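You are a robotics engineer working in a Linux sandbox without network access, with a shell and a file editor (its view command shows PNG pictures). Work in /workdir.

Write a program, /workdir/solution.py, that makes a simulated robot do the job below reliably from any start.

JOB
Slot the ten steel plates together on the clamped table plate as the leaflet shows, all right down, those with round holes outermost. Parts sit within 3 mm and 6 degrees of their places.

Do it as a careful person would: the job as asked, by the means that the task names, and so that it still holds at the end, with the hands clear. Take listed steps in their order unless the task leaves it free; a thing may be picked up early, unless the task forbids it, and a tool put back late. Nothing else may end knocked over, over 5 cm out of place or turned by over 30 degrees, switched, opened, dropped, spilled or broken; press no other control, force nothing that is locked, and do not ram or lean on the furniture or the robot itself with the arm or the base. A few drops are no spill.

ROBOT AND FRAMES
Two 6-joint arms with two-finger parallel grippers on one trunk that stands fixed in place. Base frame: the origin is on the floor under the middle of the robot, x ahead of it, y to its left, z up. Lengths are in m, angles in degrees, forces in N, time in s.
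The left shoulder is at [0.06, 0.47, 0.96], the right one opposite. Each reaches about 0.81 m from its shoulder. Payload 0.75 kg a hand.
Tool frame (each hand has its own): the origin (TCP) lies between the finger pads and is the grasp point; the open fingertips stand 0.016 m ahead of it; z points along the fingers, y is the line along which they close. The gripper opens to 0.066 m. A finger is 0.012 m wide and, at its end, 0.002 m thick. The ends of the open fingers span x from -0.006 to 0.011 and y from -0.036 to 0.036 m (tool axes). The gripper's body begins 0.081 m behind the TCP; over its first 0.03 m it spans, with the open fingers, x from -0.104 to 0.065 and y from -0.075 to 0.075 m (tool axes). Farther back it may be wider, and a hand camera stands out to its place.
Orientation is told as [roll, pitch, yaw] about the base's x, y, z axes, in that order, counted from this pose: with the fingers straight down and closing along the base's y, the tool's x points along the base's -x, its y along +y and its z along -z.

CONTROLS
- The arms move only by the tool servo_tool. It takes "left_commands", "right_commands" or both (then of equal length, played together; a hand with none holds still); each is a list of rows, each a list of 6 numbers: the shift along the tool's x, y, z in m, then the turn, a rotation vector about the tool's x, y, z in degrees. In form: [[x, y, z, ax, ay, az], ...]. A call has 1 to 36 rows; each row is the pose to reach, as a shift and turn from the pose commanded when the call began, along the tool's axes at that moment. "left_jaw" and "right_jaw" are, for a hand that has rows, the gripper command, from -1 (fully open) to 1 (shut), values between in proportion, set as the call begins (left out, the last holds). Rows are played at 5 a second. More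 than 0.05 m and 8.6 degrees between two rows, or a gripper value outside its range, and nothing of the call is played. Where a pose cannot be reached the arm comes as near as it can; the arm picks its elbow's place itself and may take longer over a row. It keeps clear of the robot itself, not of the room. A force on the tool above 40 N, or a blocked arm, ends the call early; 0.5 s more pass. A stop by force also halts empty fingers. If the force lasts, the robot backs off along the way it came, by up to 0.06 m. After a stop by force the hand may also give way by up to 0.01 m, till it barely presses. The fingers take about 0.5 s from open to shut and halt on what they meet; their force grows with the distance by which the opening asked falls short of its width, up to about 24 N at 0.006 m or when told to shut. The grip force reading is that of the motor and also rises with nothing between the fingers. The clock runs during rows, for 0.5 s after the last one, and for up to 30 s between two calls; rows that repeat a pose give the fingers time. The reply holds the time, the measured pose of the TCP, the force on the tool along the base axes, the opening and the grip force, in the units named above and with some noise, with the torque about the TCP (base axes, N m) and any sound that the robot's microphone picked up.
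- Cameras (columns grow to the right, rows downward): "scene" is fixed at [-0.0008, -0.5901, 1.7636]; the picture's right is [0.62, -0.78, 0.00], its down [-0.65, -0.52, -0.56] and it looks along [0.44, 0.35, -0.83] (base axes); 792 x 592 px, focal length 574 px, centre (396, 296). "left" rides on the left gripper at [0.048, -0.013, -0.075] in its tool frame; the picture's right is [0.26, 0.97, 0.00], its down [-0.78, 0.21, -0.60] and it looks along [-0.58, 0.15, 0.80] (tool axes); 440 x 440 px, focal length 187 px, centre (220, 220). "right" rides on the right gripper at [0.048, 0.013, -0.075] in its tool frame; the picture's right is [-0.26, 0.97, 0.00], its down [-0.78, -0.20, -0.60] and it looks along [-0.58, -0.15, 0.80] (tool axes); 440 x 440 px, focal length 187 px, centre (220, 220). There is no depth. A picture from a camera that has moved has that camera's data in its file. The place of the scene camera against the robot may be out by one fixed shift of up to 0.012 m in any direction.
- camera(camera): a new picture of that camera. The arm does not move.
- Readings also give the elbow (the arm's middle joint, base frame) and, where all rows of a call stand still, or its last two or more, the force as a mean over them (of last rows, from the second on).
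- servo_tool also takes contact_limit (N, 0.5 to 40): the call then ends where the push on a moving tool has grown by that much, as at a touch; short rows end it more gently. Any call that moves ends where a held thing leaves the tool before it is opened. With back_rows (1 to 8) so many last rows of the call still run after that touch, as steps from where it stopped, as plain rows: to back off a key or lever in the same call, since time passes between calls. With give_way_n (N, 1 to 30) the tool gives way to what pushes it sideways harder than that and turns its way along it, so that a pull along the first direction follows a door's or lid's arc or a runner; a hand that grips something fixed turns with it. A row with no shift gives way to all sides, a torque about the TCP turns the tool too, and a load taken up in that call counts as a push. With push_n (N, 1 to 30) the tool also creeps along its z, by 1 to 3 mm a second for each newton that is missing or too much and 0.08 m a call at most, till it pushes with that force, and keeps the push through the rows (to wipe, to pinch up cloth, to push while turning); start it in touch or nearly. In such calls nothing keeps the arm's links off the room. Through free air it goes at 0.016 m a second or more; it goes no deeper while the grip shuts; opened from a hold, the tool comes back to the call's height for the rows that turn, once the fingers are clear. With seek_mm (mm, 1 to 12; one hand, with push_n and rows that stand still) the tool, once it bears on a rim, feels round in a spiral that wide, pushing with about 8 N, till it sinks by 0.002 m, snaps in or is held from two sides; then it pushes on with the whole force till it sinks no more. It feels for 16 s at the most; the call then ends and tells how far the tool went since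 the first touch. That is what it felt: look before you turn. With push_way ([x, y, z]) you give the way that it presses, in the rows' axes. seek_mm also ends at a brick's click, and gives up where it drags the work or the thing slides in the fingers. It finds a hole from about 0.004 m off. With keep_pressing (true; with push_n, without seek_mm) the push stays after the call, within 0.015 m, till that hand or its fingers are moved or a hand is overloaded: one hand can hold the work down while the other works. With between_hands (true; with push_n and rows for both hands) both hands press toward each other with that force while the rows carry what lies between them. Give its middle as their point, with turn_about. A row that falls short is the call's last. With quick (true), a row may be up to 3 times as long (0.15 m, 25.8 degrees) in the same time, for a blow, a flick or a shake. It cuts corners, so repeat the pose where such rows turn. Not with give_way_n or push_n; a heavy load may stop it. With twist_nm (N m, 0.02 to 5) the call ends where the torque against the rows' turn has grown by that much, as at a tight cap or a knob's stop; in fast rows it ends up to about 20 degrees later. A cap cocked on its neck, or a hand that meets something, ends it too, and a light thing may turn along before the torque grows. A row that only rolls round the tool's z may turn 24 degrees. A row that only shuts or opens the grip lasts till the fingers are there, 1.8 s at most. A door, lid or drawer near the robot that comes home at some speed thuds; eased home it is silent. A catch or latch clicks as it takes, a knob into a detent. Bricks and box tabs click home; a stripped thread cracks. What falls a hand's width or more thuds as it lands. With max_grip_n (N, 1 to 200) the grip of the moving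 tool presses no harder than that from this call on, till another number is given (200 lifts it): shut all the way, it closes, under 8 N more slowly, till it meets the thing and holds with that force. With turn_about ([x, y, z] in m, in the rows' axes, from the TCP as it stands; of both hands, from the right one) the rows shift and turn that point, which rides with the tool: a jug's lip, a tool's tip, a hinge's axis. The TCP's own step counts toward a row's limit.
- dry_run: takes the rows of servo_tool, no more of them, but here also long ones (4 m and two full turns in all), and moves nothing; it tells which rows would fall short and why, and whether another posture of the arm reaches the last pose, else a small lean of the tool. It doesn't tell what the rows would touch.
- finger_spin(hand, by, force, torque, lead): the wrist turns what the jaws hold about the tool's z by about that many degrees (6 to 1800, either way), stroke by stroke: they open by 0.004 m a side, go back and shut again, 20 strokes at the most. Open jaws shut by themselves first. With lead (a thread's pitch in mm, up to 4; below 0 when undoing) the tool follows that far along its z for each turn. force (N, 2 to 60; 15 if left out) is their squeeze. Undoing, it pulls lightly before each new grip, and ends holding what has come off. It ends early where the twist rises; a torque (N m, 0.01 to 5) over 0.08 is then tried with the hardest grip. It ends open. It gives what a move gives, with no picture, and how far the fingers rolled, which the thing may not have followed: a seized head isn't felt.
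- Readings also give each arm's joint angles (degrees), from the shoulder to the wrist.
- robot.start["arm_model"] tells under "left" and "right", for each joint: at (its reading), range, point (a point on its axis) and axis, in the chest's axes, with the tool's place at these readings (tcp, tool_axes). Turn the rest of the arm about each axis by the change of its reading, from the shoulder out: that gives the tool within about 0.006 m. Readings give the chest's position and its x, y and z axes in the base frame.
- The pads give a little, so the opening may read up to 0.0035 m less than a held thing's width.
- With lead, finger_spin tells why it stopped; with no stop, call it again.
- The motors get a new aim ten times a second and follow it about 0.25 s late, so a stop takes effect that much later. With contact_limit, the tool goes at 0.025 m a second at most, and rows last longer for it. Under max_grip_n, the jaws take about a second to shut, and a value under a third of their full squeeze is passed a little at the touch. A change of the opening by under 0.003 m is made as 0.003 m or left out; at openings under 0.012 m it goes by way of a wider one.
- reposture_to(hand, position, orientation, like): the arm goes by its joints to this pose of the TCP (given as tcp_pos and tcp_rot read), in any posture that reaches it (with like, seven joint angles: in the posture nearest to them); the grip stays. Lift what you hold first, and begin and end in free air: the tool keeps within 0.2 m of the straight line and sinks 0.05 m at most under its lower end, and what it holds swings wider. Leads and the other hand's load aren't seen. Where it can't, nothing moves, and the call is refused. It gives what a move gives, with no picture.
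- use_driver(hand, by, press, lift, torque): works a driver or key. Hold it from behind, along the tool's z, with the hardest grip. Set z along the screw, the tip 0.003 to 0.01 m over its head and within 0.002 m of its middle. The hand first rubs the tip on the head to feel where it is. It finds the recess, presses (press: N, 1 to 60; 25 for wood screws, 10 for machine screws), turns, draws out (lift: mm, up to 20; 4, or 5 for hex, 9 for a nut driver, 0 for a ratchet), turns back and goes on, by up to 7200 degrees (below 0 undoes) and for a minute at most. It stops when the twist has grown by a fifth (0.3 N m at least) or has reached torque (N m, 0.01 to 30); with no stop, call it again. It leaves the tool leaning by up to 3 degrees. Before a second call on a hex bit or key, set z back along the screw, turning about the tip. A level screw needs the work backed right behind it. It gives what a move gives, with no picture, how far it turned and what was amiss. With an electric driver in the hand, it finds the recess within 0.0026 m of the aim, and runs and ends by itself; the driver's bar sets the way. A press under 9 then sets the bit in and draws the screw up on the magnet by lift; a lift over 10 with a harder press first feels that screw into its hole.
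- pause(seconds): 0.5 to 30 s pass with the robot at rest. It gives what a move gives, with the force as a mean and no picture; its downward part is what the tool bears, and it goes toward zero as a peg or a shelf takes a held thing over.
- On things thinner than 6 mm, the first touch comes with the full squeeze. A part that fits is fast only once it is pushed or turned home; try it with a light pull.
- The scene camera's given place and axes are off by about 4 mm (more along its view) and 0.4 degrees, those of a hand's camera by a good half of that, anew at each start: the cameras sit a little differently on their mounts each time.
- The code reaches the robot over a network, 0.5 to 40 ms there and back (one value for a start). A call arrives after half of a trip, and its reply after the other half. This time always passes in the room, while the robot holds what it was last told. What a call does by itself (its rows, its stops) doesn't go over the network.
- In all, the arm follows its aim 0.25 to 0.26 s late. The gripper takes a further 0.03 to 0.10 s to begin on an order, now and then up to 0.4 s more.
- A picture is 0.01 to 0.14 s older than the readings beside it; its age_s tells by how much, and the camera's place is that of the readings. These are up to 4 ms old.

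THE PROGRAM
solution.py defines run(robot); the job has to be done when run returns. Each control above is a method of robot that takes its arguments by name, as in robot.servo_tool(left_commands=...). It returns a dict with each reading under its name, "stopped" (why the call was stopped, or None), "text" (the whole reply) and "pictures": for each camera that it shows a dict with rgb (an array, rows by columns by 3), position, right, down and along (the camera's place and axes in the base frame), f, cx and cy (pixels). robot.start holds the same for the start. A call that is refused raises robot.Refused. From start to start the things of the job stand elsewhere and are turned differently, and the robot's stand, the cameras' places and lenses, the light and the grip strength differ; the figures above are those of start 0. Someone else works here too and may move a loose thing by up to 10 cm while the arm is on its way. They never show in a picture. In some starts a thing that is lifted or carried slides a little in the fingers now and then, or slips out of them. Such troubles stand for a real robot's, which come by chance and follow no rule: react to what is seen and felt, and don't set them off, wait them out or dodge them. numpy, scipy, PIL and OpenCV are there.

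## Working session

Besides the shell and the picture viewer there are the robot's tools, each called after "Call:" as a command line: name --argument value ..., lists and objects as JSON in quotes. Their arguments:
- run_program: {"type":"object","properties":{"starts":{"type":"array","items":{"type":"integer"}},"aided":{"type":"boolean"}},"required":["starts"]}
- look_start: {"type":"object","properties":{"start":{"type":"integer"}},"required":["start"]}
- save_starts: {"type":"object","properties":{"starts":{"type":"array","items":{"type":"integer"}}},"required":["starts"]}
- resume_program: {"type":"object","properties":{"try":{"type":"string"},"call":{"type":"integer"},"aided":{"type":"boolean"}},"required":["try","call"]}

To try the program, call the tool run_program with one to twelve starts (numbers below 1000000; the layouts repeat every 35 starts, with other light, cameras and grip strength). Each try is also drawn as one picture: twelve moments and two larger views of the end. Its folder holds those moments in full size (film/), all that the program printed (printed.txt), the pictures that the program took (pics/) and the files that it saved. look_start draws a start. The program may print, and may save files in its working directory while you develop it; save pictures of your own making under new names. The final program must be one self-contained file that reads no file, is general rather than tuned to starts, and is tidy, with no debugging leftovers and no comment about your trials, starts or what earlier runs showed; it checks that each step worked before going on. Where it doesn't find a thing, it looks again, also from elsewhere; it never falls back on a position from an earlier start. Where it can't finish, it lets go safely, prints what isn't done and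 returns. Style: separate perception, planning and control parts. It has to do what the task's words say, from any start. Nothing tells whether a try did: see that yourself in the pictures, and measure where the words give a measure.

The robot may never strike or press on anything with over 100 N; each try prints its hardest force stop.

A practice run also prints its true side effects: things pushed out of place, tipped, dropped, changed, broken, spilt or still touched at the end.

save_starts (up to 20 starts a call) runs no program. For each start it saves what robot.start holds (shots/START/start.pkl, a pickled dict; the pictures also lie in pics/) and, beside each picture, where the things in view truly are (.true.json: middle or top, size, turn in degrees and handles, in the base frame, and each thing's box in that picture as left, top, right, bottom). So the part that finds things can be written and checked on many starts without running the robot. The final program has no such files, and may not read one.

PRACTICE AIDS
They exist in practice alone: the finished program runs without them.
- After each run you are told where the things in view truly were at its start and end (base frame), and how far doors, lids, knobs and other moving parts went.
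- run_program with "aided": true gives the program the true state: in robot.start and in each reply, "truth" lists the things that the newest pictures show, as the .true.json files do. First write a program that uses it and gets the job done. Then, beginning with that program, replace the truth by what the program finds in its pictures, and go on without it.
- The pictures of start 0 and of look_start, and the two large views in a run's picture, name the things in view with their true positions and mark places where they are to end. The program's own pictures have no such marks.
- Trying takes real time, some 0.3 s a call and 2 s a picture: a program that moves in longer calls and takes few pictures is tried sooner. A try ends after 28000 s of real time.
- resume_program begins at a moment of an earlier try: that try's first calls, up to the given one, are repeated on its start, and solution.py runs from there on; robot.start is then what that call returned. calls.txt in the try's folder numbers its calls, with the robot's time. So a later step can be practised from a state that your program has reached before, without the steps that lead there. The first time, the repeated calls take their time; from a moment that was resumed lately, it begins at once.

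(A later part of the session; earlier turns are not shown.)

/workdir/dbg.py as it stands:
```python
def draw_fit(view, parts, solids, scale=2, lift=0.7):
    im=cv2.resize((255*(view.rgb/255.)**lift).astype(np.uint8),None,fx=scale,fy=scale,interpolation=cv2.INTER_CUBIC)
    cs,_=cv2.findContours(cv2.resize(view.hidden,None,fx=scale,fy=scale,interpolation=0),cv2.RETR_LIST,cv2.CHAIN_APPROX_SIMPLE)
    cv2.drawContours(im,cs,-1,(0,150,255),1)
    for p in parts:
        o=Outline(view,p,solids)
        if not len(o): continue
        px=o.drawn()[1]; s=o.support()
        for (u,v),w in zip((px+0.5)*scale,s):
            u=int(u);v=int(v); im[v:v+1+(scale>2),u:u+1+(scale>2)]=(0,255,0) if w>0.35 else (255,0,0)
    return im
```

```bash
cd /workdir && ls && wc -l src/*.py && cat mk.sh
```

```text
__pycache__
an10.py
an11.py
an12.py
an13.py
an14.sh
an15.py
an16.py
an17.py
an18.py
an3.py
an4.py
an5.py
an6.py
an7.py
an8.py
an9.py
base.py
dbg.py
dbg_run.py
ed.py
ed1.py
exp1.py
exp10.py
exp2.py
exp3.py
exp4.py
exp5.py
exp6.py
exp7.py
exp8.py
exp9.py
exp_common.py
fit1.py
fit2.py
inj.py
lay.py
log.txt
m1.py
mk.sh
mont.py
o1.txt
o2.txt
off.py
p1.py
p2.py
p3.py
pics
rows.pkl
runs
shots
solution.py
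src
src_v13
src_v15
src_v22
src_v24
src_v25
src_v28
src_v31
start0
t1.py
t10.py
t11.py
t12.py
t13.py
t14.py
t15.py
t16.py
t17.py
t18.py
t19.py
t2.py
t20.py
t3.py
t4.py
t5.py
t6.py
t7.py
t8.py
t9.py
util.py
v
  189 src/a_head.py
  281 src/b_track.py
  296 src/c_arm.py
  354 src/d_sight.py
  204 src/e_plan.py
  381 src/f_job.py
  267 src/g_main.py
 1972 total
#!/bin/bash
if [ "$1" = final ]; then cat src/[a-g]_*.py > solution.py; else cat src/[a-g]_*.py dbg.py dbg_run.py "$@" > solution.py; fi
python3 -m pyflakes solution.py 2>/dev/null | head
python3 -c "import runpy; runpy.run_path('solution.py')['run']; print('imports')"
```

```bash
cd /workdir && cat src/a_head.py src/c_arm.py
```

```text
"""Slot ten steel plates together on the clamped table plate."""
import re
from contextlib import suppress

import cv2
import numpy as np
from scipy.spatial import ConvexHull, cKDTree
from scipy.spatial.transform import Rotation

# ======================================================================================
# Geometry: poses are 4 x 4 matrices, small changes are (shift in m, turn in rad)
# ======================================================================================
DEG = np.pi / 180


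def pose(position=(0, 0, 0), axes=None):
    out = np.eye(4)
    out[:3, 3] = position
    if axes is not None:
        out[:3, :3] = axes
    return out


def shift(x=0.0, y=0.0, z=0.0):
    return pose((x, y, z))


def turn(axis, degrees):
    return pose(axes=Rotation.from_euler(axis, degrees, degrees=True).as_matrix())


def inverse(a):
    return pose(-a[:3, :3].T @ a[:3, 3], a[:3, :3].T)


def apply(a, points):
    return np.asarray(points, float) @ a[:3, :3].T + a[:3, 3]


def change(d):
    return pose(d[:3], Rotation.from_rotvec(d[3:]).as_matrix())


def difference(a, b):
    """The change that leads from pose a to pose b, along the axes of a."""
    d = inverse(a) @ b
    return np.r_[d[:3, 3], Rotation.from_matrix(d[:3, :3]).as_rotvec()]


def spread(mm, degrees):
    """A covariance from standard deviations of shift and turn."""
    return np.diag(np.r_[np.ones(3) * mm * 1e-3, np.ones(3) * degrees * DEG] ** 2)


def about(point, covariance):
    """A covariance of changes about a point, told about the origin."""
    lever = np.eye(6)
    lever[:3, 3:] = np.cross(point, np.eye(3)).T
    return lever @ covariance @ lever.T


def between(a, b, share):
    return a @ change(difference(a, b) * share)


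def box(x, y, z):
    return np.array([(a, b, c) for a in x for b in y for c in z], float)


# ======================================================================================
# The parts. A plate's frame: x along it, y through it, z up from the edge that it rests on
# ======================================================================================
THICK, HEIGHT, PITCH = 0.004, 0.050, 0.050
TAB_DEPTH, TAB_WIDTH, TAB_AT = 0.006, 0.030, 0.050
SLOT_WIDTH, CHAMFER, HOLE_RADIUS = 0.0048, 0.002, 0.008
LONG, SHORT = 0.270, 0.170
TABLE_SIZE = (0.176, 0.276, 0.006)
LONG_SEATS = (np.arange(4) - 1.5) * PITCH
SHORT_SEATS = (np.arange(6) - 2.5) * PITCH
CLAMPS = [(0.097 * a, 0.100 * b) for a in (-1, 1) for b in (-1, 1)]


def circle(x, y, radius):
    angles = np.linspace(0, -2 * np.pi, 24, endpoint=False)
    return np.c_[x + radius * np.cos(angles), y + radius * np.sin(angles)]


def rectangle(x, y, width, height):
    return np.array([(-1, -1), (1, -1), (1, 1), (-1, 1)]) * (width / 2, height / 2) + (x, y)


class Shape:
    """A flat part: loops (the material on their left) drawn out to a thickness."""
    CELL = 0.00025

    def __init__(self, loops, faces, frame):
        self.faces, self.frame = faces, frame
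        self.low, self.high = loops[0].min(0), loops[0].max(0)
        self.solid = np.zeros(np.ceil((self.high - self.low) / self.CELL).astype(int)[::-1] + 1, np.uint8)
        cv2.fillPoly(self.solid, [np.round((c - self.low) / self.CELL).astype(np.int32) for c in loops], 1)
        self.solid = cv2.erode(self.solid, np.ones((3, 3), np.uint8), borderValue=0).astype(bool)
        self.weight = self.solid.sum() * self.CELL ** 2 * (faces[1] - faces[0]) * 78000
        edges = []
        for number, loop in enumerate(loops):
            runs = np.roll(loop, -1, 0) - loop
            lengths = np.linalg.norm(runs, axis=1)
            runs = runs / lengths[:, None]
            walls = np.c_[runs[:, 1], -runs[:, 0], np.zeros(len(runs))]
            for face, side in zip(faces, (-1, 1)):
                for start, run, length, wall in zip(loop, runs, lengths, walls):
                    count = int(np.ceil(length / 0.001))
                    for along in (np.arange(count) + 0.5) * length / count:
                        edges.append(np.r_[start + run * along, face, run, 0, 0, 0, side, wall, length / count, number])
            for k, corner in enumerate(loop):
                if runs[k - 1, 0] * runs[k, 1] - runs[k - 1, 1] * runs[k, 0] > 0.5:
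                    for depth in np.linspace(*faces, 5)[1:-1]:
                        edges.append(np.r_[corner, depth, 0, 0, 1, walls[k - 1], walls[k], 0.0013, number])
        edges = np.array(edges)
        axes = frame[:3, :3].T
        self.points = apply(frame, edges[:, :3])
        self.tangents, self.normals, self.walls = (edges[:, k:k + 3] @ axes for k in (3, 6, 9))
        self.lengths, self.loop = edges[:, 12], edges[:, 13].astype(int)

    def hides(self, eye, points):
        """Which points (own frame) lie behind the part as seen from the eye."""
        back = inverse(self.frame)
        eye, points = apply(back, eye), apply(back, points)
        rays = eye - points
        rays[np.abs(rays) < 1e-9] = 1e-9
        low = (np.r_[self.low, self.faces[0] + 0.0002] - points) / rays
        high = (np.r_[self.high, self.faces[1] - 0.0002] - points) / rays
        enter = np.maximum(np.minimum(low, high).max(1), 0)
        leave = np.minimum(np.maximum(low, high).min(1), 1)
        hidden = leave > enter
        steps = enter[hidden, None] + (leave - enter)[hidden, None] * np.linspace(0.02, 0.98, 7)
        cells = (points[hidden, None, :2] + rays[hidden, None, :2] * steps[..., None] - self.low) / self.CELL
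        cells = np.clip(np.round(cells).astype(int), 0, np.array(self.solid.shape[::-1]) - 1)
        hidden[hidden] = self.solid[cells[..., 1], cells[..., 0]].any(1)
        return hidden


def plate_shape(length, holed):
    def slot(x, edge, way):
        half, inward = SLOT_WIDTH / 2, edge + way * CHAMFER
        side = [(half + CHAMFER, edge), (half, inward), (half, HEIGHT / 2)]
        return [(x - way * a, b) for a, b in side] + [(x + way * a, b) for a, b in side[::-1]]

    def tab(x):
        half = TAB_WIDTH / 2
        side = [(half, 0), (half, CHAMFER - TAB_DEPTH), (half - CHAMFER, -TAB_DEPTH)]
        return [(x - a, b) for a, b in side] + [(x + a, b) for a, b in side[::-1]]

    if length == LONG:
        seats = SHORT_SEATS
        bottom = tab(-TAB_AT) + tab(TAB_AT)
        top = [p for x in seats[::-1] for p in slot(x, HEIGHT, -1)]
    else:
        seats = LONG_SEATS
        bottom, top = [p for x in seats for p in slot(x, 0, 1)], []
    end = length / 2
    outline = np.array([(-end, 0)] + bottom + [(end, 0), (end, HEIGHT)] + top + [(-end, HEIGHT)])
    holes = [circle(x + PITCH / 2, HEIGHT / 2, HOLE_RADIUS) for x in seats[:-1]] if holed else []
    return Shape([outline] + holes, (-THICK / 2, THICK / 2), turn('x', 90))


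def table_shape():
    holes = [circle(x + PITCH / 2, y + PITCH / 2, HOLE_RADIUS) for x in LONG_SEATS[:-1] for y in SHORT_SEATS[:-1]]
    slots = [rectangle(x, y, SLOT_WIDTH, TAB_WIDTH + 0.0005)[::-1] for x in LONG_SEATS for y in (-TAB_AT, TAB_AT)]
    return Shape([rectangle(0, 0, *TABLE_SIZE[:2])] + holes + slots, (-TABLE_SIZE[2], 0), np.eye(4))


PLATE_SHAPES = {(length, holed): plate_shape(length, holed) for length in (LONG, SHORT) for holed in (False, True)}
TABLE_SHAPE = table_shape()

# The gripper in its tool frame, as convex pieces. A finger: z, its span in x, its span outward.
FINGER = np.vstack([box(x, d, (z,)) for z, x, d in (
    (0.017, (-0.005, 0.006), (0.000, 0.003)), (-0.022, (-0.018, 0.019), (0.003, 0.018)),
    (-0.046, (-0.028, 0.029), (0.005, 0.026)), (-0.058, (-0.028, 0.024), (0.006, 0.026)),
    (-0.080, (-0.020, 0.018), (0.007, 0.026)))])
PAD = (0, 0, 0.005)
GRIPPER_BODY = [box((-0.022, 0.022), (-0.075, 0.075), (-0.102, -0.078)),
                box((-0.038, 0.030), (-0.030, 0.030), (-0.200, -0.080)),
                box((-0.110, -0.030), (-0.023, 0.023), (-0.140, -0.095)),
                box((0.020, 0.066), (-0.024, 0.024), (-0.096, -0.072))]


def fingers(width):
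    return [(FINGER + (0, width / 2, 0)) * (1, side, 1) for side in (-1, 1)]


# ======================================================================================
# Control: one arm, with its sag, its friction and the error of its readings
# ======================================================================================
FINGERS_DOWN = pose(axes=np.diag([-1.0, 1.0, -1.0]))
JOINTS = [0, 1, 3, 4, 5, 6]
OPEN = 0.066
STRETCHED, BENT, WELL_BENT = 29, 36, 50
SHOULDER, ELBOW = 1, 2


class Trouble(Exception):
    """A step did not work."""


def tool_pose(reply, hand):
    axes = Rotation.from_euler('xyz', reply[hand + '_tcp_rot'], degrees=True).as_matrix()
    return pose(reply[hand + '_tcp_pos'], axes) @ FINGERS_DOWN


class Kinematics:
    def __init__(self, model, chest):
        self.rest = np.radians(model['at'])[JOINTS]
        self.limits = np.radians(model['range'])[JOINTS]
        self.points = apply(chest, np.array(model['point'])[JOINTS])
        axes = np.array(model['axis'])[JOINTS] @ chest[:3, :3].T
        self.axes = axes / np.linalg.norm(axes, axis=1, keepdims=True)
        self.tool = chest @ pose(model['tcp'], Rotation.from_matrix(np.array(model['tool_axes']).T).as_matrix())
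        self.shoulder, self.wrist = self.points[1], apply(inverse(self.tool), self.points[4])
        self.links = np.linalg.norm([self.points[2] - self.shoulder, self.points[4] - self.points[2]], axis=1)
        self.zeros = self.rest[1:3] - self.bends(self.tool)

    def bends(self, tool):
        """The upper arm's angle from upright and the elbow's bend that bring the wrist behind this tool pose."""
        (upper, fore), way = self.links, apply(tool, self.wrist) - self.shoulder
        bend = np.arccos(np.clip((way @ way - upper ** 2 - fore ** 2) / (2 * upper * fore), -1, 1))
        rise = np.arctan2(fore * np.sin(bend), upper + fore * np.cos(bend))
        return np.array([np.arctan2(np.hypot(*way[:2]), way[2]) - rise, bend])

    def posture(self, tool):
        """The joint angles for a pose with the elbow up and the wrist bent down."""
        way, rest = apply(tool, self.wrist) - self.shoulder, self.points[4] - self.shoulder
        waist = self.rest[0] + (np.arctan2(way[1], way[0]) - np.arctan2(rest[1], rest[0])) * self.axes[0, 2]
        angles = np.r_[waist, self.bends(tool) + self.zeros, 0, 1, 0]
        angles[5] = difference(self.forward(angles)[0], tool)[5] * np.sign(self.axes[5] @ self.tool[:3, 2])
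        angles = self.solve(tool, angles)[0]
        if np.sin(angles[4]) < 0:
            angles[3:] = angles[3] + np.pi, -angles[4], angles[5] + np.pi
        return (angles + np.pi) % (2 * np.pi) - np.pi

    def forward(self, angles):
        """The tool's pose, its Jacobian and the joints' places."""
        turns = Rotation.from_rotvec(self.axes * (angles - self.rest)[:, None]).as_matrix()
        chain, axes, points = np.eye(4), [], []
        for rotation, axis, point in zip(turns, self.axes, self.points):
            axes.append(chain[:3, :3] @ axis)
            points.append(apply(chain, point))
            chain = chain @ pose(point - rotation @ point, rotation)
        tool, axes, points = chain @ self.tool, np.array(axes), np.array(points)
        return tool, np.vstack([np.cross(axes, tool[:3, 3] - points).T, axes.T]), points

    def solve(self, target, angles, resting=()):
        """Joint angles for a pose, near the given ones, and how far (m) they miss it. Resting joints stay."""
        angles, scale = np.array(angles), np.repeat([1, 0.05 if resting else 0.2], 3)
        for _ in range(40):
            tool, jacobian, _ = self.forward(angles)
            error = (difference(tool, target).reshape(2, 3) @ tool[:3, :3].T).ravel() * scale
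            if np.linalg.norm(error) < 1e-5:
                break
            jacobian = jacobian * scale[:, None] * [joint not in resting for joint in range(6)]
            step = np.linalg.solve(jacobian.T @ jacobian + 2e-5 * np.eye(6), jacobian.T @ error)
            angles += step * min(1, 0.5 / np.abs(step).max())
            angles[2] = max(angles[2], 16 * DEG)
        return angles, np.linalg.norm(error)


class ReadingError:
    """Learns from pictures how far the tool truly is from where it is read (a Gaussian process)."""

    def __init__(self):
        self.places, self.errors, self.noises = [], [], []

    @staticmethod
    def place(reading, load):
        return np.r_[reading[:3, 3] / 0.25, reading[:3, :3].ravel() / 1.3, load / 6]

    @staticmethod
    def kernel(a, b):
        gap = np.linalg.norm(a[:, None] - b, axis=2)
        return (np.kron(np.ones_like(gap), spread(11, 2.2)) + np.kron(np.exp(-gap ** 2 / 2), spread(3, 1.2))
                + np.kron(np.exp(-gap / 0.4), spread(1.2, 0.4)))

    def add(self, reading, load, true, covariance):
        axes = np.kron(np.eye(2), true[:3, :3])
        self.places.append(self.place(reading, load))
        self.errors.append(np.r_[true[:3, 3] - reading[:3, 3],
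                                 Rotation.from_matrix(true[:3, :3] @ reading[:3, :3].T).as_rotvec()])
        self.noises.append(axes @ covariance @ axes.T)

    def at(self, reading, load):
        """The error (room axes) expected at a reading, and its covariance."""
        here = self.place(reading, load)[None]
        own = self.kernel(here, here)
        if not self.places:
            return np.zeros(6), own
        places = np.array(self.places)
        ages = np.arange(len(places))[::-1]
        near = np.argsort(np.linalg.norm(places - here, axis=1) + 0.002 * ages)[:14]
        known = self.kernel(places[near], places[near])
        for k, index in enumerate(near):
            known[6 * k:6 * k + 6, 6 * k:6 * k + 6] += self.noises[index] + spread(0.6, 0.25) * min(ages[index], 2)
        cross = self.kernel(here, places[near])
        gain = np.linalg.solve(known, cross.T).T
        return gain @ np.array(self.errors)[near].ravel(), own - gain @ cross.T

    @staticmethod
    def applied(reading, error):
        return pose(reading[:3, 3] + error[:3], Rotation.from_rotvec(error[3:]).as_matrix() @ reading[:3, :3])


class Arm:
    """Loads are lists of (force on the tool in room axes, where it acts in tool axes)."""
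    STIFFNESS = np.array([60.0, 188.0, 270.0, 55.0, 60.0, 20.0])
    FRICTION = np.array([0.13, 0.10, 0.12, 0.08, 0.17, 0.15]) * DEG
    RUBBING = np.array([1.0, 1.0, 0.8, 0.6, 0.65, 1.0])
    LEARNING = np.array([0.35, 0.35, 0.1, 0.2, 0.1, 0.2])
    SHOULDER_MARGIN, MOST_LAG = 2.5 * DEG, 3.85 * DEG

    def __init__(self, robot, hand):
        start = robot.start
        self.robot, self.hand, self.reply = robot, hand, start
        self.side = 1 if hand == 'left' else -1
        chest = pose(start['chest position'], np.array(start['chest axes']).T)
        self.kinematics = Kinematics(start['arm_model'][hand], chest)
        self.error = ReadingError()
        self.command, self.opening = self.reading, self.width
        self.loads = []
        self.lag_bias = np.zeros((2, 6))

    @property
    def reading(self):
        return tool_pose(self.reply, self.hand)

    @property
    def width(self):
        return self.reply[self.hand + '_width']

    @property
    def angles(self):
        return self.kinematics.solve(self.reading, np.radians(self.reply[self.hand + '_joint angles'])[JOINTS])[0]

    @property
    def load(self):
        return -sum(force[2] for force, _ in self.loads)

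    def believed(self):
        """The tool's true pose as far as it is known, and the covariance of that in tool axes."""
        error, covariance = self.error.at(self.reading, self.load)
        tool = self.error.applied(self.reading, error)
        axes = np.kron(np.eye(2), tool[:3, :3])
        return tool, axes.T @ covariance @ axes

    @property
    def tool(self):
        return self.believed()[0]

    def reading_for(self, tool):
        return self.error.applied(tool, -self.error.at(tool, self.load)[0])

    def bends(self, tool):
        return self.kinematics.bends(self.reading_for(tool)) + self.kinematics.zeros

    def reaches(self, tool, bend=BENT):
        """Whether the arm reaches a pose with its elbow bent by at least so many degrees."""
        shoulder, elbow = self.bends(tool)
        return shoulder <= self.kinematics.limits[1, 1] - self.SHOULDER_MARGIN and elbow >= bend * DEG

    def at_ease(self, tool, bend=BENT):
        """Whether a pose is in reach and well off the wrist's limits and its stretched-out posture."""
        if not self.reaches(tool, bend):
            return False
        wrist, limits = self.kinematics.posture(self.reading_for(tool))[3:], self.kinematics.limits[3:]
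        room = np.minimum(wrist - limits[:, 0], limits[:, 1] - wrist)
        return (room > np.radians([8, 8, 3])).all() and wrist[1] > 13 * DEG

    def lags(self, angles, loads):
        """How far each joint stays from its command while it turns forward (row 0) and backward (row 1)."""
        tool, jacobian, points = self.kinematics.forward(angles)
        wrist = -np.cross(jacobian[3:].T, points[4] - points)[:, 2]
        own = (wrist * (0, 6.1, 3.0, 0, 0, 0) - jacobian[2] * (0, 3.5, 2.6, 1.6, 1.1, 0)) / self.STIFFNESS
        wrench = sum((np.r_[force, np.cross(tool[:3, :3] @ point, force)] for force, point in loads), np.zeros(6))
        sag = own + wrench @ jacobian / self.STIFFNESS
        friction = self.RUBBING * (self.FRICTION + 0.36 * np.abs(own) + 0.31 * np.abs(sag))
        return np.array([sag - friction, sag + friction]) + self.lag_bias

    def call(self, control, command, **arguments):
        try:
            self.reply = control(**arguments)
        except self.robot.Refused as refusal:
            raise Trouble('a move of the %s arm was refused: %s' % (self.hand, refusal))
        self.command = command
        if self.reply['stopped']:
            self.command = self.reading
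            raise Trouble('the %s arm was stopped: %s' % (self.hand, self.reply['stopped']))

    def send(self, commands, jaw=None, **options):
        """Play commanded poses; steps too long for one row are split."""
        poses = [self.command]
        for command in commands:
            start = poses[-1]
            step = difference(start, command)
            count = int(np.ceil(max(np.linalg.norm(step[:3]) / 0.045, np.linalg.norm(step[3:]) / (7.5 * DEG), 1)))
            poses += [between(start, command, (k + 1) / count) for k in range(count)]
        if jaw is not None:
            self.opening, options[self.hand + '_jaw'] = jaw, float(np.clip(1 - 2 * jaw / OPEN, -1, 1))
        for first in range(1, len(poses), 36):
            self.play(poses[first:first + 36], **options)

    def play(self, poses, **options):
        """One call. A plate that comes loose from the open fingers ends it early, but is no reason to stop."""
        rows = [(difference(self.command, p) / np.array([1, 1, 1, DEG, DEG, DEG])).tolist() for p in poses]
        try:
            self.call(self.robot.servo_tool, poses[-1], **{self.hand + '_commands': rows}, **options)
        except Trouble as trouble:
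            loosened = re.search(r'row (\d+).*left the tool', str(trouble))
            if not (loosened and self.opening):
                raise
            self.send(poses[int(loosened[1]) - 1:])

    def track(self, path, loads, resting, **options):
        """Run along joint waypoints, one to a row, with each joint's lag taken up in advance."""
        previous = self.angles
        forward, backward = self.lags(previous, self.loads)
        lag = previous - self.kinematics.solve(self.command, previous)[0]
        state = np.clip((lag - forward) / np.maximum(backward - forward, 0.05 * DEG), -0.5, 1.5)
        way, commands = np.zeros(6), []
        for row, angles in enumerate(path[:1] + path):
            moving = np.abs(angles - previous) > 0.04 * DEG
            way = np.where(moving, np.sign(angles - previous), way)
            previous = np.where(moving & (row > 0), angles, previous)
            state = np.where(way == 0, state, way < 0)
            for joint in resting:
                state[joint] = np.clip(state[joint if ELBOW in resting else ELBOW], 0.25, 0.8)
            share = min(row / min(len(path), 4), 1)
            forward, backward = (1 - share) * self.lags(angles, self.loads) + share * self.lags(angles, loads)
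            lag = forward + state * np.maximum(backward - forward, 0.05 * DEG)
            commands.append(self.kinematics.forward(previous - lag)[0])
        self.loads = loads
        self.send(commands + commands[-1:] * 2, **options)
        return way

    def joint_path(self, tools, speed, resting):
        """Joint waypoints through true tool poses at a speed in m/s, along straight lines unless joints rest."""
        here, path = self.reading, [self.angles]
        for goal in map(self.reading_for, tools):
            step = difference(here, goal)
            count = int(np.ceil(max(np.linalg.norm(step[:3]), 0.2 * np.linalg.norm(step[3:]), 1e-6) / (0.2 * speed)))
            for share in [1] if resting else np.arange(1, count + 1) / count:
                angles, miss = self.kinematics.solve(between(here, goal, share), path[-1], resting)
                if miss > 0.004:
                    raise Trouble('the %s arm does not reach that far' % self.hand)
                path += list(np.linspace(path[-1], angles, 1 + (count if resting else 1))[1:])
            here = goal
        return path[1:]

    def move(self, *tools, speed=0.08, loads=None, free=True, resting=(), **options):
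        """Move through true tool poses. In free air, what is left over improves the model of the lags."""
        path = self.joint_path(tools, speed, resting)
        if loads is not None:
            path += path[-1:] * (4 - len(path))
        way = self.track(path, self.loads if loads is None else loads, resting, **options)
        if free:
            left_over = np.clip(self.angles - path[-1], -0.5 * DEG, 0.5 * DEG)
            self.lag_bias += self.LEARNING * left_over * np.array([way > 0, way < 0])

    def nudge(self, tool):
        """Add what is missing to the command, the shoulder left at rest, so that friction gives way in the end."""
        angles = self.angles
        goal = self.kinematics.solve(self.reading_for(tool), angles, [SHOULDER])[0]
        step = np.clip(goal - angles, -0.4 * DEG, 0.4 * DEG)
        self.send([self.kinematics.forward(self.kinematics.solve(self.command, angles)[0] + step)[0]] * 2)

    def can_raise(self, loads):
        """Whether the shoulder's motor is strong enough to raise these loads from here."""
        return self.lags(self.angles, loads)[1, 1] < self.MOST_LAG

    def swing(self, tool):
        """Go to a pose in free air by the joints."""
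        goal = self.reading_for(tool)
        like = np.insert(np.degrees(self.kinematics.posture(goal)), 2, 0)
        orientation = Rotation.from_matrix((goal @ FINGERS_DOWN)[:3, :3]).as_euler('xyz', degrees=True)
        self.call(self.robot.reposture_to, goal, hand=self.hand, position=goal[:3, 3].tolist(),
                  orientation=orientation.tolist(), like=like.tolist())

    def set_jaw(self, width, **options):
        self.send([self.command] * 5, jaw=width, **options)
```

```bash
cd /workdir && cat src/e_plan.py src/f_job.py
```

```text
# ======================================================================================
# Planning: grips, tilts and places. A hand leans along the plate, toward its shoulder
# ======================================================================================
UP = np.array([0.0, 0.0, 1.0])
GRIP_DEPTH, FORK = 0.004, 0.013


def skin(corners, step):
    """Points all over the surface of a convex solid."""
    points = []
    for a, b, c in corners[ConvexHull(corners).simplices]:
        count = int(max(np.linalg.norm(b - a), np.linalg.norm(c - a)) / step) + 1
        points += [a + ((b - a) * i + (c - a) * j) / count for i in range(count + 1) for j in range(count + 1 - i)]
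    points = np.array(points)
    return points[np.unique(np.round(points / step), axis=0, return_index=True)[1]]


FINGER_SKIN = skin(FINGER, 0.003)
BODY_SKIN = np.vstack([skin(piece, 0.008) for piece in GRIPPER_BODY])


def gripper_skin(tool, width):
    return apply(tool, np.vstack([(FINGER_SKIN + (0, width / 2, 0)) * (1, side, 1) for side in (-1, 1)] + [BODY_SKIN]))


def clearance(points, plates):
    """How far the points stay from the plates."""
    gaps = [np.abs(apply(inverse(plate.world), points) - (0, 0, HEIGHT / 2)) - (plate.length / 2, THICK / 2, HEIGHT / 2)
            for plate in plates]
    return min([np.linalg.norm(np.maximum(gap, 0), axis=1).min() for gap in gaps] + [1.0])


def leaning(lean):
    """The tool leaning in a plate's plane, its camera on the upper side."""
    return turn('y', lean) @ turn('z', 180 * (lean < 0)) @ FINGERS_DOWN


def grip_pose(offset, lean, depth=GRIP_DEPTH):
    """The tool on a plate's top edge."""
    return shift(offset, 0, HEIGHT - depth) @ leaning(lean)


def way_to(arm, place):
    """Toward which end of a plate the arm's shoulder lies: 1 or -1."""
    return np.sign(apply(inverse(place), arm.kinematics.shoulder)[0])


def least_tilt(arm, tool_at, start=0, bend=BENT):
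    """The least tilt at which the arm reaches tool_at(tilt)."""
    for tilt in np.arange(start, 45, 0.5):
        if arm.reaches(tool_at(tilt), bend):
            return tilt
    raise Trouble('a place is out of the %s arm\'s reach' % arm.hand)


def braced_tilt(arm, tool_at):
    """The tilt at which the arm reaches tool_at(tilt) with its shoulder as it stands."""
    shoulder, low, high = arm.angles[1], -20.0, 40.0
    for _ in range(16):
        tilt = (low + high) / 2
        low, high = (tilt, high) if arm.bends(tool_at(tilt))[0] > shoulder else (low, tilt)
    return high


def wrist_pose(arm, tool_at, wanted):
    """The pose tool_at(*values) nearest to the wanted values that leaves the shoulder and the elbow as they stand."""
    values = np.array(wanted, float)
    for _ in range(5):
        here = arm.bends(tool_at(*values))
        slopes = np.array([arm.bends(tool_at(*(values + step))) - here for step in np.eye(len(values))]).T
        values += np.linalg.lstsq(slopes, arm.angles[[SHOULDER, ELBOW]] - here, rcond=None)[0]
    return tool_at(*values)


def tilting(arm, place, pivot=0.0):
    """A function that gives a plate's place tilted toward the arm's shoulder, about a line at the pivot's height."""
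    side = np.sign(apply(inverse(place), arm.kinematics.shoulder)[1])
    return lambda tilt: place @ shift(z=pivot) @ turn('x', -side * tilt) @ shift(z=-pivot)


def righted(place, pivot=0.0):
    """A plate's place with its tilt taken out, about a line at the pivot's height."""
    return place @ shift(z=pivot) @ turn('x', tilt_of(place)) @ shift(z=-pivot)


def in_reach(arm, place, grip, start=0, bend=BENT, pivot=0.0):
    """The place of a plate held by this grip, tilted as far as the reach calls for."""
    tilted = tilting(arm, place, pivot)
    return tilted(least_tilt(arm, lambda tilt: tilted(tilt) @ grip, start, bend))


def choose_lean(arm, place, offset, leans):
    """The first of these leans at which the arm takes a plate and lifts it without wringing its wrist."""
    for lean in np.sign(offset) * np.array(leans):
        grip = grip_pose(offset, lean)
        tools = [in_reach(arm, shift(z=height) @ righted(place), grip) @ grip for height in (0, 0.09)]
        if all(arm.at_ease(tool) and abs(arm.kinematics.posture(tool)[3]) < 73 * DEG for tool in tools):
            return lean
    raise Trouble('the %s hand has no good grip on a plate' % arm.hand)


def seats_in_order(table):
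    """The places with the length of their plate and whether it is holed, in the leaflet's order."""
    long = [table @ shift(x) @ turn('z', 90) for x in LONG_SEATS]
    short = [table @ shift(0, y) for y in SHORT_SEATS]
    return ([(long[k], LONG, k in (0, 3)) for k in (2, 1, 3, 0)]
            + [(short[k], SHORT, k in (0, 5)) for k in (1, 4, 3, 2, 0, 5)])


def station_on(table):
    """Where a short plate can hang across the long ones, between their slots, in reach of both hands."""
    return table @ shift(z=HEIGHT / 2)


def tilt_of(place):
    return np.arcsin(-place[2, 1]) / DEG


def perched(seat, tilt, across, height):
    """A long plate tilted toward the seat's y, with the low edge of its tabs at this place over the slots."""
    return seat @ shift(0, across, height) @ turn('x', -tilt) @ shift(0, -THICK / 2, TAB_DEPTH)


TAB_EDGES = np.array([(x, THICK / 2, -TAB_DEPTH) for x in (-TAB_AT, TAB_AT)])


def tab_edges(place, seat):
    """Where the low edges of a long plate's two tabs lie in the seat's frame."""
    return apply(inverse(seat) @ place, TAB_EDGES)


def standing(place, seat):
    """Where a long plate that rests tilted on the table plate comes to stand when it is pushed upright."""
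    edges = tab_edges(place, seat)
    run = edges[1] - edges[0]
    return perched(seat @ shift(*edges.mean(0)[:2]) @ turn('z', np.arctan2(run[1], run[0]) / DEG), 0, 0, 0)


def fork_tip(place, offset, lean, across, depth):
    """The place for the tip of the finger on a plate's y side, that far from the plate's middle and below its top."""
    return place @ shift(offset - 0.016 * np.sin(lean * DEG), across, HEIGHT - depth)


def fork_pose(arm, tip, lean, pads):
    """The tool with a finger at this tip. Its lean and tilt and the tip's place along the plate (mm) give way."""
    def tool_at(lean, tilt, along=0):
        finger = tip @ turn('x', -tilt) @ shift(along / 1000, -FORK / 2) @ leaning(lean)
        return finger @ shift(z=-0.016) @ inverse(pads)

    return wrist_pose(arm, tool_at, (lean, braced_tilt(arm, lambda tilt: tool_at(lean, tilt)), 0))


def watching(target, heading, pitch, distance):
    """A tool pose from which the hand's camera sees a point past the open fingers."""
    return pose(target) @ turn('z', heading) @ turn('y', -pitch) @ FINGERS_DOWN @ shift(-0.015, 0, -distance)


def watch_pose(arm, seat, tool, plate):
    """A near pose for this arm to see a plate's face from, all the way from the other hand's tool pose to its seat."""
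    target = apply(seat, (-0.02 * np.sign(inverse(plate.local)[0, 3]), 0, HEIGHT / 2))
    normal = seat[:3, 1] * np.sign(seat[:3, 1] @ (target - arm.kinematics.shoulder))
    face = np.arctan2(normal[1], normal[0]) / DEG
    aside = np.sign(np.cross(normal, target - arm.kinematics.shoulder)[2])
    busy = np.vstack([gripper_skin(tool, 0.03)[::3], apply(tool @ plate.local, plate.shape.points[::20])])
    busy = cKDTree(np.vstack([busy, busy - UP * 0.04, busy - UP * 0.08]))

    def clear(watcher):
        return busy.query(gripper_skin(watcher, OPEN)[::3], distance_upper_bound=0.1)[0].min() > 0.04

    for distance in np.arange(0.13, 0.35, 0.02):
        for swerve, pitch in ((25, 40), (35, 35), (10, 45), (35, 45), (45, 45)):
            watcher = watching(target, face + aside * swerve, pitch, distance)
            if arm.at_ease(watcher) and clear(watcher):
                return watcher
    raise Trouble('no place for the %s hand to watch from' % arm.hand)


def rest_pose(arm):
    """In front of the arm's shoulder, out of the other hand's way."""
    return pose(arm.kinematics.shoulder + (0.34, -0.17 * arm.side, 0.04)) @ turn('z', -30 * arm.side) @ FINGERS_DOWN


def aside_pose(arm):
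    """Out of the scene camera's way."""
    return pose(arm.kinematics.shoulder + (0.23, 0.24 * arm.side, 0.11)) @ turn('z', 45 * arm.side) @ FINGERS_DOWN


# Where to look for plates: ahead of the table plate and to the arm's side of it, heading inward, pitch
FIRST_LOOKS = [(0, 0.09, 0, 20), (0, 0.24, 0, 38), (0, 0.33, 55, 35), (0, 0.27, -40, 32)]
FURTHER_LOOKS = [[(0, 0.28, 25, 25), (0, 0.36, 75, 40), (-0.03, 0.3, -55, 30)],
                 [(-0.12, 0.1, 0, 15), (-0.1, 0.3, 0, 15), (0, 0.46, 0, 25), (0.06, 0.3, 10, 35)]]


def survey_poses(arm, table, looks):
    tools = [watching(table[:3, 3] + (ahead, arm.side * aside, 0.03), -arm.side * heading, pitch, 0.19)
             for ahead, aside, heading, pitch in looks]
    return [tool for tool in tools if arm.at_ease(tool)]


def overlook_pose(arm, table):
    """A pose from which the hand's camera sees the grid from the arm's own side."""
    return watching(table[:3, 3] + (0, arm.side * 0.06, 0.03), -arm.side * 50, 28, 0.17)


# ======================================================================================
# Control: a hand at work on a plate, with the other hand's camera looking on
# ======================================================================================
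class Hand:
    CARRY, GAP = 0.085, 0.020
    PERCH, MOST_SLIDE = 14, 0.009

    def __init__(self, arm, sight):
        self.arm, self.sight = arm, sight
        self.helper = None
        self.plate, self.origin = None, None
        self.pads = np.eye(4)
        self.watching = False

    # ---- seeing -----------------------------------------------------------------------
    @property
    def place(self):
        return self.arm.tool @ self.plate.local

    @property
    def grip(self):
        return inverse(self.plate.local)

    @property
    def holding(self):
        return bool(self.plate) and 0.002 < self.arm.width < 0.006

    def watch(self, seat):
        self.arm.swing(watch_pose(self.arm, seat, self.helper.arm.tool, self.helper.plate))
        self.watching = True

    def overlook(self):
        self.arm.swing(overlook_pose(self.arm, self.sight.table.world))
        self.watching = True

    def rest(self):
        if np.linalg.norm(difference(self.arm.tool, rest_pose(self.arm))[:3]) > 0.04:
            self.arm.swing(rest_pose(self.arm))
        if self.arm.width < OPEN - 0.005:
            self.arm.set_jaw(OPEN)
        self.watching = False

    @property
    def eyes(self):
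        return [self.arm] + [self.helper.arm] * self.helper.watching

    def pinched(self, local):
        """A plate's place in the hand, laid flat between the pads."""
        pad = apply(inverse(local), PAD) * (1, 0, 1)
        swing = Rotation.align_vectors([(0, np.sign(local[1, 1]), 0)], [local[:3, 1]])[0].as_matrix()
        return pose(apply(self.pads, PAD), swing @ local[:3, :3]) @ pose(-pad)

    def see_held(self):
        """Measure how the plate lies in the fingers; it may have slid."""
        plate, before = self.plate, self.pinched(self.plate.local)
        pad, results = apply(inverse(before), PAD), []
        for mm, degrees in (((2, 1.2, 2), (0.7, 1.5, 0.6)), ((8, 1.2, 6), (0.7, 10, 0.6)), ((5, 2, 5), (6, 5, 2))):
            plate.local = before
            seen = self.sight.look(self.eyes, plate, about(pad, spread(mm, degrees)))
            results.append((seen - 0.03 * len(results), plate.local))
            if seen > CLEARLY_SEEN:
                break
        seen, plate.local = max(results, key=lambda result: result[0])
        if seen < SEEN:
            plate.local = before
            raise Trouble('the plate is not seen in the %s hand' % self.arm.hand)

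    def slide_since(self, before):
        """How far the plate has slid down in the fingers from this place in them, as their own camera shows it."""
        plate, pad = self.plate, apply(inverse(before), PAD)
        guesses = [before @ pose(pad) @ turn('y', -np.sign(pad[0]) * droop) @ pose(-pad) @ shift(z=-slide)
                   for slide, droop in ((0, 0), (0.012, 6), (0.012, 28))]
        self.sight.glance(self.arm, plate, about(pad, spread((2, 0.2, 3), (0.4, 3, 0.4))), guesses)
        slide, plate.local = apply(self.grip, PAD)[2] - pad[2], before
        return slide

    def see_standing(self, plate, mm, degrees, guesses=None):
        return self.sight.look(self.eyes, plate, spread(mm, degrees), guesses)

    def see_leaning(self, plate, upright):
        """Find a long plate that stands in this place or leans from it."""
        foot = shift(0, THICK / 2, -TAB_DEPTH)
        guesses = [upright @ foot @ turn('x', -tilt) @ inverse(foot) for tilt in (0, 7, 14, -8)]
        if self.see_standing(plate, (1.5, 1.5, 2.5), (2.5, 1.5, 1), guesses) < SEEN:
            raise Trouble('a long plate got away from the fingers')

    # ---- moving a held plate ----------------------------------------------------------
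    def loads(self, support=0.0):
        """The plate's weight, less what it rests on bears."""
        return [((support - self.plate.shape.weight) * UP, apply(self.plate.local, (0, 0, HEIGHT / 2)))]

    def bring(self, *places, support=0.0, touching=False, **options):
        self.arm.move(*[place @ self.grip for place in places], loads=self.loads(support),
                      free=not (support or touching), **options)

    def braced(self, place_at):
        """The place_at(tilt) that the arm reaches with its shoulder at rest."""
        return place_at(braced_tilt(self.arm, lambda tilt: place_at(tilt) @ self.grip))

    def steer(self, place_at, speed=0.02, **options):
        """Move a long plate with the shoulder at rest, since it cannot lift it this far out. The tilt gives way."""
        self.bring(self.braced(place_at), speed=speed, resting=[SHOULDER], **options)

    def offsets(self, place):
        """How far the plate's lower corners are from where they would be in this place: along, across, up."""
        corners = [(x, 0, 0) for x in (-0.075, 0.075)]
        return apply(inverse(place) @ self.place, corners) - corners

    def carry(self, place, tilt=0, bend=BENT):
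        """Lift the plate out and carry it over the others to above this place."""
        arm, start, table = self.arm, self.place, self.sight.table.world
        rubbing = self.plate.length == SHORT and self.sight.over_table(start) and not arm.can_raise(self.loads(-3))
        strong = self.plate.length == SHORT or arm.can_raise(self.loads())
        top = table[2, 3] + self.CARRY if strong else self.origin[2, 3] + HEIGHT + TAB_DEPTH + 0.014

        def raised(spot, height):
            return shift(z=height - spot[2, 3]) @ spot

        for height, speed in ((min(start[2, 3] + 0.032, top), 0.04), (top, 0.1)):
            if strong and not rubbing:
                self.bring(in_reach(arm, raised(start, height), self.grip), speed=speed, touching=height < top)
            else:
                self.steer(tilting(arm, raised(start, height), rubbing * HEIGHT / 2), 0.04, touching=True)
            if np.linalg.norm(difference(self.origin, start)[:3]) < 0.012:
                self.check_lift(start)
        if strong:
            self.bring(in_reach(arm, raised(place, top), self.grip, tilt, bend), speed=0.12)
        else:
            for spot in (between(start, place, 0.5), place):
                self.steer(tilting(arm, raised(spot, top)), 0.12, touching=True)

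    def check_lift(self, start):
        """A plate that sticks, or has slid to the fingertips, is not carried off but let go where it stood."""
        plate, slide = self.plate, self.slide_since(self.plate.local)
        stuck = plate.length == LONG and self.place[2, 3] < start[2, 3] + 0.015
        if stuck or slide > self.MOST_SLIDE:
            self.bring(shift(z=0.6 * slide) @ start, speed=0.03, support=plate.shape.weight)
            self.let_go()
            plate.local = self.origin
            self.withdraw(plate)
            raise Trouble('a plate sticks in its slots' if stuck else 'a plate slid in the %s hand' % self.arm.hand)

    def show(self, seat):
        if not self.helper.watching:
            self.helper.watch(seat)
        self.see_held()
        self.pads = shift(0, apply(self.plate.local, apply(self.grip, PAD) * (1, 0, 1))[1], 0)

    # ---- taking and letting go --------------------------------------------------------
    def reach_for(self, plate, grip, pivot):
        """Bring the open fingers down astride a plate's top edge, so that they can tilt it about the pivot's height."""
        arm, grip, bend = self.arm, grip @ inverse(self.pads), WELL_BENT if plate.parked else BENT

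        def above(height):
            level = HEIGHT if height else pivot
            return in_reach(arm, shift(z=height) @ righted(plate.world, level), grip, 0, bend, level) @ grip

        if np.linalg.norm(difference(arm.tool, above(0.09))[3:]) > 45 * DEG:
            arm.swing(above(0.11))
        arm.move(above(0.09), above(0.04), speed=0.15, jaw=self.GAP)
        for height in (0.02, 0.0):
            if self.sight.look([arm], plate, spread(1.0, 0.5), steady=True) < SEEN:
                raise Trouble('the plate is not where it was')
            arm.move(above(height), speed=0.04)
        for _ in range(5):
            if abs(arm.tool[2, 3] - above(0)[2, 3]) > 0.003:
                arm.nudge(above(0))

    def close_on(self, plate):
        self.arm.set_jaw(0)
        if not 0.002 < self.arm.width < 0.006:
            self.arm.set_jaw(self.GAP)
            raise Trouble('the %s hand did not get hold of the plate' % self.arm.hand)
        self.sight.update_hands()
        plate.attach(self.sight.hands[self.arm])
        plate.local = self.pinched(plate.local)
        self.plate = plate

    def take(self, plate, grip):
        self.reach_for(plate, grip, plate.parked * HEIGHT / 2)
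        self.origin = plate.world
        self.close_on(plate)
        self.sight.glance(self.arm, plate, about(apply(self.grip, PAD), spread((0.3, 1.5, 0.3), (0.5, 0.2, 0.5))))

    def let_go(self):
        self.sight.update_hands()
        self.plate.attach(None)
        self.plate = None
        self.arm.set_jaw(FORK)
        self.arm.loads = []

    def rise(self, place, height, **options):
        """Raise the empty hand, tilting it about a plate's place if the reach calls for it."""
        grip = inverse(place) @ self.arm.tool
        self.arm.move(in_reach(self.arm, shift(z=height) @ place, grip, 0, STRETCHED) @ grip, **options)

    def withdraw(self, plate):
        self.rise(plate.world, 0.04, speed=0.04, jaw=self.GAP - 0.003)

    def leave(self, place):
        self.helper.rest()
        self.rise(place, 0.05)

    def retreat(self):
        """Draw the empty hand up out of whatever it is in, and back."""
        tool = self.arm.tool
        height = self.sight.table.world[2, 3] + 0.14 - tool[2, 3] if self.sight.table else 0
        if height > 0:
            heading = np.arctan2(tool[1, 1], tool[0, 1]) / DEG + 90
            self.rise(pose(tool[:3, 3]) @ turn('z', heading), height, speed=0.04)
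        self.rest()

    def put_back(self):
        """Stand the plate where it was taken from, or, failing that, on whatever is under it."""
        plate = self.plate
        try:
            self.helper.rest()
            self.carry(self.origin)
            if plate.parked:
                self.show(self.origin)
                return self.park(self.origin)
            self.lower_into_rack()
        except Trouble:
            if self.plate:
                down = shift(z=min(self.sight.table.world[2, 3] - self.place[2, 3], 0))
                with suppress(Trouble):
                    self.arm.send([down @ self.arm.command], contact_limit=8)
        if self.plate:
            self.let_go()
            self.withdraw(plate)

    def lower_into_rack(self):
        for _ in range(3):
            hover = in_reach(self.arm, shift(z=0.018) @ self.origin, self.grip)
            self.bring(hover, speed=0.04)
            self.see_held()
            self.align(hover, (0.003, 0.0008, 0.003))
            self.bring(in_reach(self.arm, self.origin, self.grip), speed=0.02, support=self.plate.shape.weight)
            if self.offsets(self.origin)[:, 2].max() < 0.005:
                return

    # ---- long plates ------------------------------------------------------------------
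    def set_down(self, spot, across, bend):
        """Stand a long plate on the low edges of its tabs, tilted toward the robot."""
        def hovering(tilt):
            return perched(spot, tilt, 0, 0.016)

        tilt = least_tilt(self.arm, lambda tilt: hovering(tilt) @ self.grip, self.PERCH, bend)
        if self.arm.bends(hovering(tilt) @ self.grip)[0] > self.arm.angles[1]:
            self.bring(hovering(tilt), speed=0.04)
        else:
            self.steer(hovering, 0.04)
        self.see_held()
        self.steer(lambda tilt: perched(spot, tilt, across, 0.006))
        self.creep(spot, across, 0.006)
        self.steer(lambda tilt: perched(spot, tilt, across, 0), support=self.plate.shape.weight)

    def tabs_in(self, seat):
        edges = tab_edges(self.place, seat)
        return edges[:, 2].max() < -0.0018 and np.abs(edges[:, 1]).max() < 0.004

    def creep(self, seat, across, height=None):
        """Edge the tabs' low edges to this far across their slots: at a height, or sliding on what bears them."""
        for _ in range(8):
            edges = tab_edges(self.place, seat)
            level = height or edges[:, 2].mean() - 0.0001
            miss = edges - TAB_EDGES * (1, 0, 0) - (0, across, level)
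            if (np.abs(miss) < (0.0006, 0.0006, 0.003)).all() or edges[:, 2].max() < -0.003:
                return
            self.arm.nudge(self.braced(lambda tilt: perched(seat, tilt, across, level)) @ self.grip)

    def drag_in(self, seat):
        """Draw the tabs across their slots until both have dropped in."""
        for attempt in range(8):
            edges = tab_edges(self.place, seat)
            if edges[:, 1].max() > 0.0027 or abs(edges[:, 0].mean()) > 0.0013 or attempt % 3 == 2:
                self.creep(seat, 0.0)
            self.creep(seat, 0.0026)
            across = np.clip(tab_edges(self.place, seat)[:, 1].mean(), 0.001, 0.003)
            self.steer(lambda tilt: perched(seat, tilt, across, -0.0035), support=self.plate.shape.weight + 1)
            self.see_held()
            if self.tabs_in(seat):
                return
        raise Trouble('the tabs of a long plate did not go into their slots')

    def fork(self, tips, lean, speed=0.015):
        """Move the open fingers astride a long plate. Shoulder and elbow rest, as they are too coarse for this."""
        tools = [fork_pose(self.arm, tip, lean, self.pads) for tip in tips]
        self.arm.move(*tools, speed=speed, free=False, resting=[SHOULDER, ELBOW])

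    def stand_up(self, plate, offset, lean, loose=False):
        """Push a leaning plate upright with the open fingers: it sinks into its slots or, if loose, stands free."""
        across = 0.002 + 0.001 * loose if tilt_of(plate.world) > 0 else 0.006
        for _ in range(5):
            upright = standing(plate.world, plate.seat) if loose else plate.seat
            self.fork([fork_tip(upright, offset, lean, across, 0.015)], lean)
            self.see_leaning(plate, upright)
            if abs(tilt_of(plate.world)) < 2.7:
                break
            across -= 0.0005 * tilt_of(plate.world)

    def shift_grip(self, old, new, lean):
        """Stand a long plate free on its tabs, pass the open fingers along it and take it again near its end."""
        plate = self.plate
        self.let_go()
        self.stand_up(plate, old, lean, loose=True)
        self.arm.set_jaw(self.GAP)
        upright = standing(plate.world, plate.seat)
        way = np.linspace((old, 0.005, 0.015), (new, 0.008, 0.021), 5)
        self.fork([fork_tip(upright, offset, lean, across, depth) for offset, across, depth in way], lean, 0.03)
        self.see_leaning(plate, upright)
        self.close_on(plate)

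    def slide_home(self, seat):
        """Line a long plate up with its seat, clear of the clamps, and slide it along on its tabs."""
        self.see_held()
        for along in tab_edges(self.place, seat)[:, 0].mean() * np.array([1, 0.7, 0.4, 0.07]):
            spot = seat @ shift(along)
            self.steer(lambda tilt: perched(spot, tilt, 0.001, 0), support=self.plate.shape.weight)
            edges = tab_edges(self.place, spot)
            if abs(edges[:, 0].mean()) > 0.012:
                raise Trouble('a long plate does not slide')
            if edges[:, 1].min() < -0.002:
                self.creep(spot, 0.001)
        self.see_held()

    # ---- short plates -----------------------------------------------------------------
    def align(self, place, tolerance):
        for _ in range(5):
            self.bring(place, speed=0.025)
            if (np.abs(self.offsets(place)) < tolerance).all():
                break

    def pass_level(self, place, level, tolerance):
        """Lower the plate past a level at which edges meet, gently enough to leave the grip as it is."""
        for _ in range(5):
            above = shift(z=level + 0.013) @ place
            if self.place[2, 3] < above[2, 3] and not self.arm.can_raise(self.loads(-3)):
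                self.steer(tilting(self.arm, above, HEIGHT / 2), 0.04, touching=True)
            else:
                self.bring(above, speed=0.04, touching=True)
            self.see_held()
            self.align(shift(z=level + 0.005) @ place, tolerance)
            self.bring(shift(z=level - 0.005) @ place, speed=0.015, support=0.5)
            self.see_held()
            if self.offsets(place)[:, 2].max() > level - 0.002:
                self.bring(shift(z=level - 0.007) @ place, speed=0.015, support=self.plate.shape.weight)
                self.see_held()
            if self.offsets(place)[:, 2].max() < level - 0.002:
                return
        raise Trouble('a short plate did not go down')

    def release_height(self, place):
        others = [plate for plate in self.sight.plates if plate is not self.plate]
        return next(height for height in np.arange(0, 0.05, 0.002)
                    if clearance(gripper_skin(shift(z=height) @ place @ self.grip, FORK), others) > 0.003)

    def park(self, station):
        """Hang a short plate across the long ones, between their slots."""
        place = in_reach(self.arm, station, self.grip, 0, WELL_BENT, HEIGHT / 2)
        self.pass_level(place, HEIGHT / 2, (0.0008, 0.003, 0.003))
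        self.bring(shift(z=self.release_height(place)) @ place, speed=0.02, support=self.plate.shape.weight / 2)
        plate, aside = self.plate, apply(inverse(station) @ self.place, (0, 0, HEIGHT / 2))[1]
        self.let_go()
        plate.local, plate.parked = station @ shift(0, aside, 0), True
        self.withdraw(plate)
        self.see_standing(plate, (1, 3, 2), (0.5, 1, 1.5))

    def slot_in(self, seat):
        """Lower a short plate into the long ones' slots, as far as the fingers have room."""
        for level in (HEIGHT, HEIGHT / 2):
            self.pass_level(seat, level, (0.0008, 0.0008, 0.003))
        self.bring(shift(z=self.release_height(seat)) @ seat, speed=0.02, support=self.plate.shape.weight / 2)

    def push_down(self, plate, offset, lean):
        """Take a short plate that sticks in its slots by the very edge and push it home."""
        self.take(plate, grip_pose(offset, lean, -0.004))
        self.bring(plate.seat, speed=0.02, support=plate.shape.weight + 8)
        self.let_go()
```

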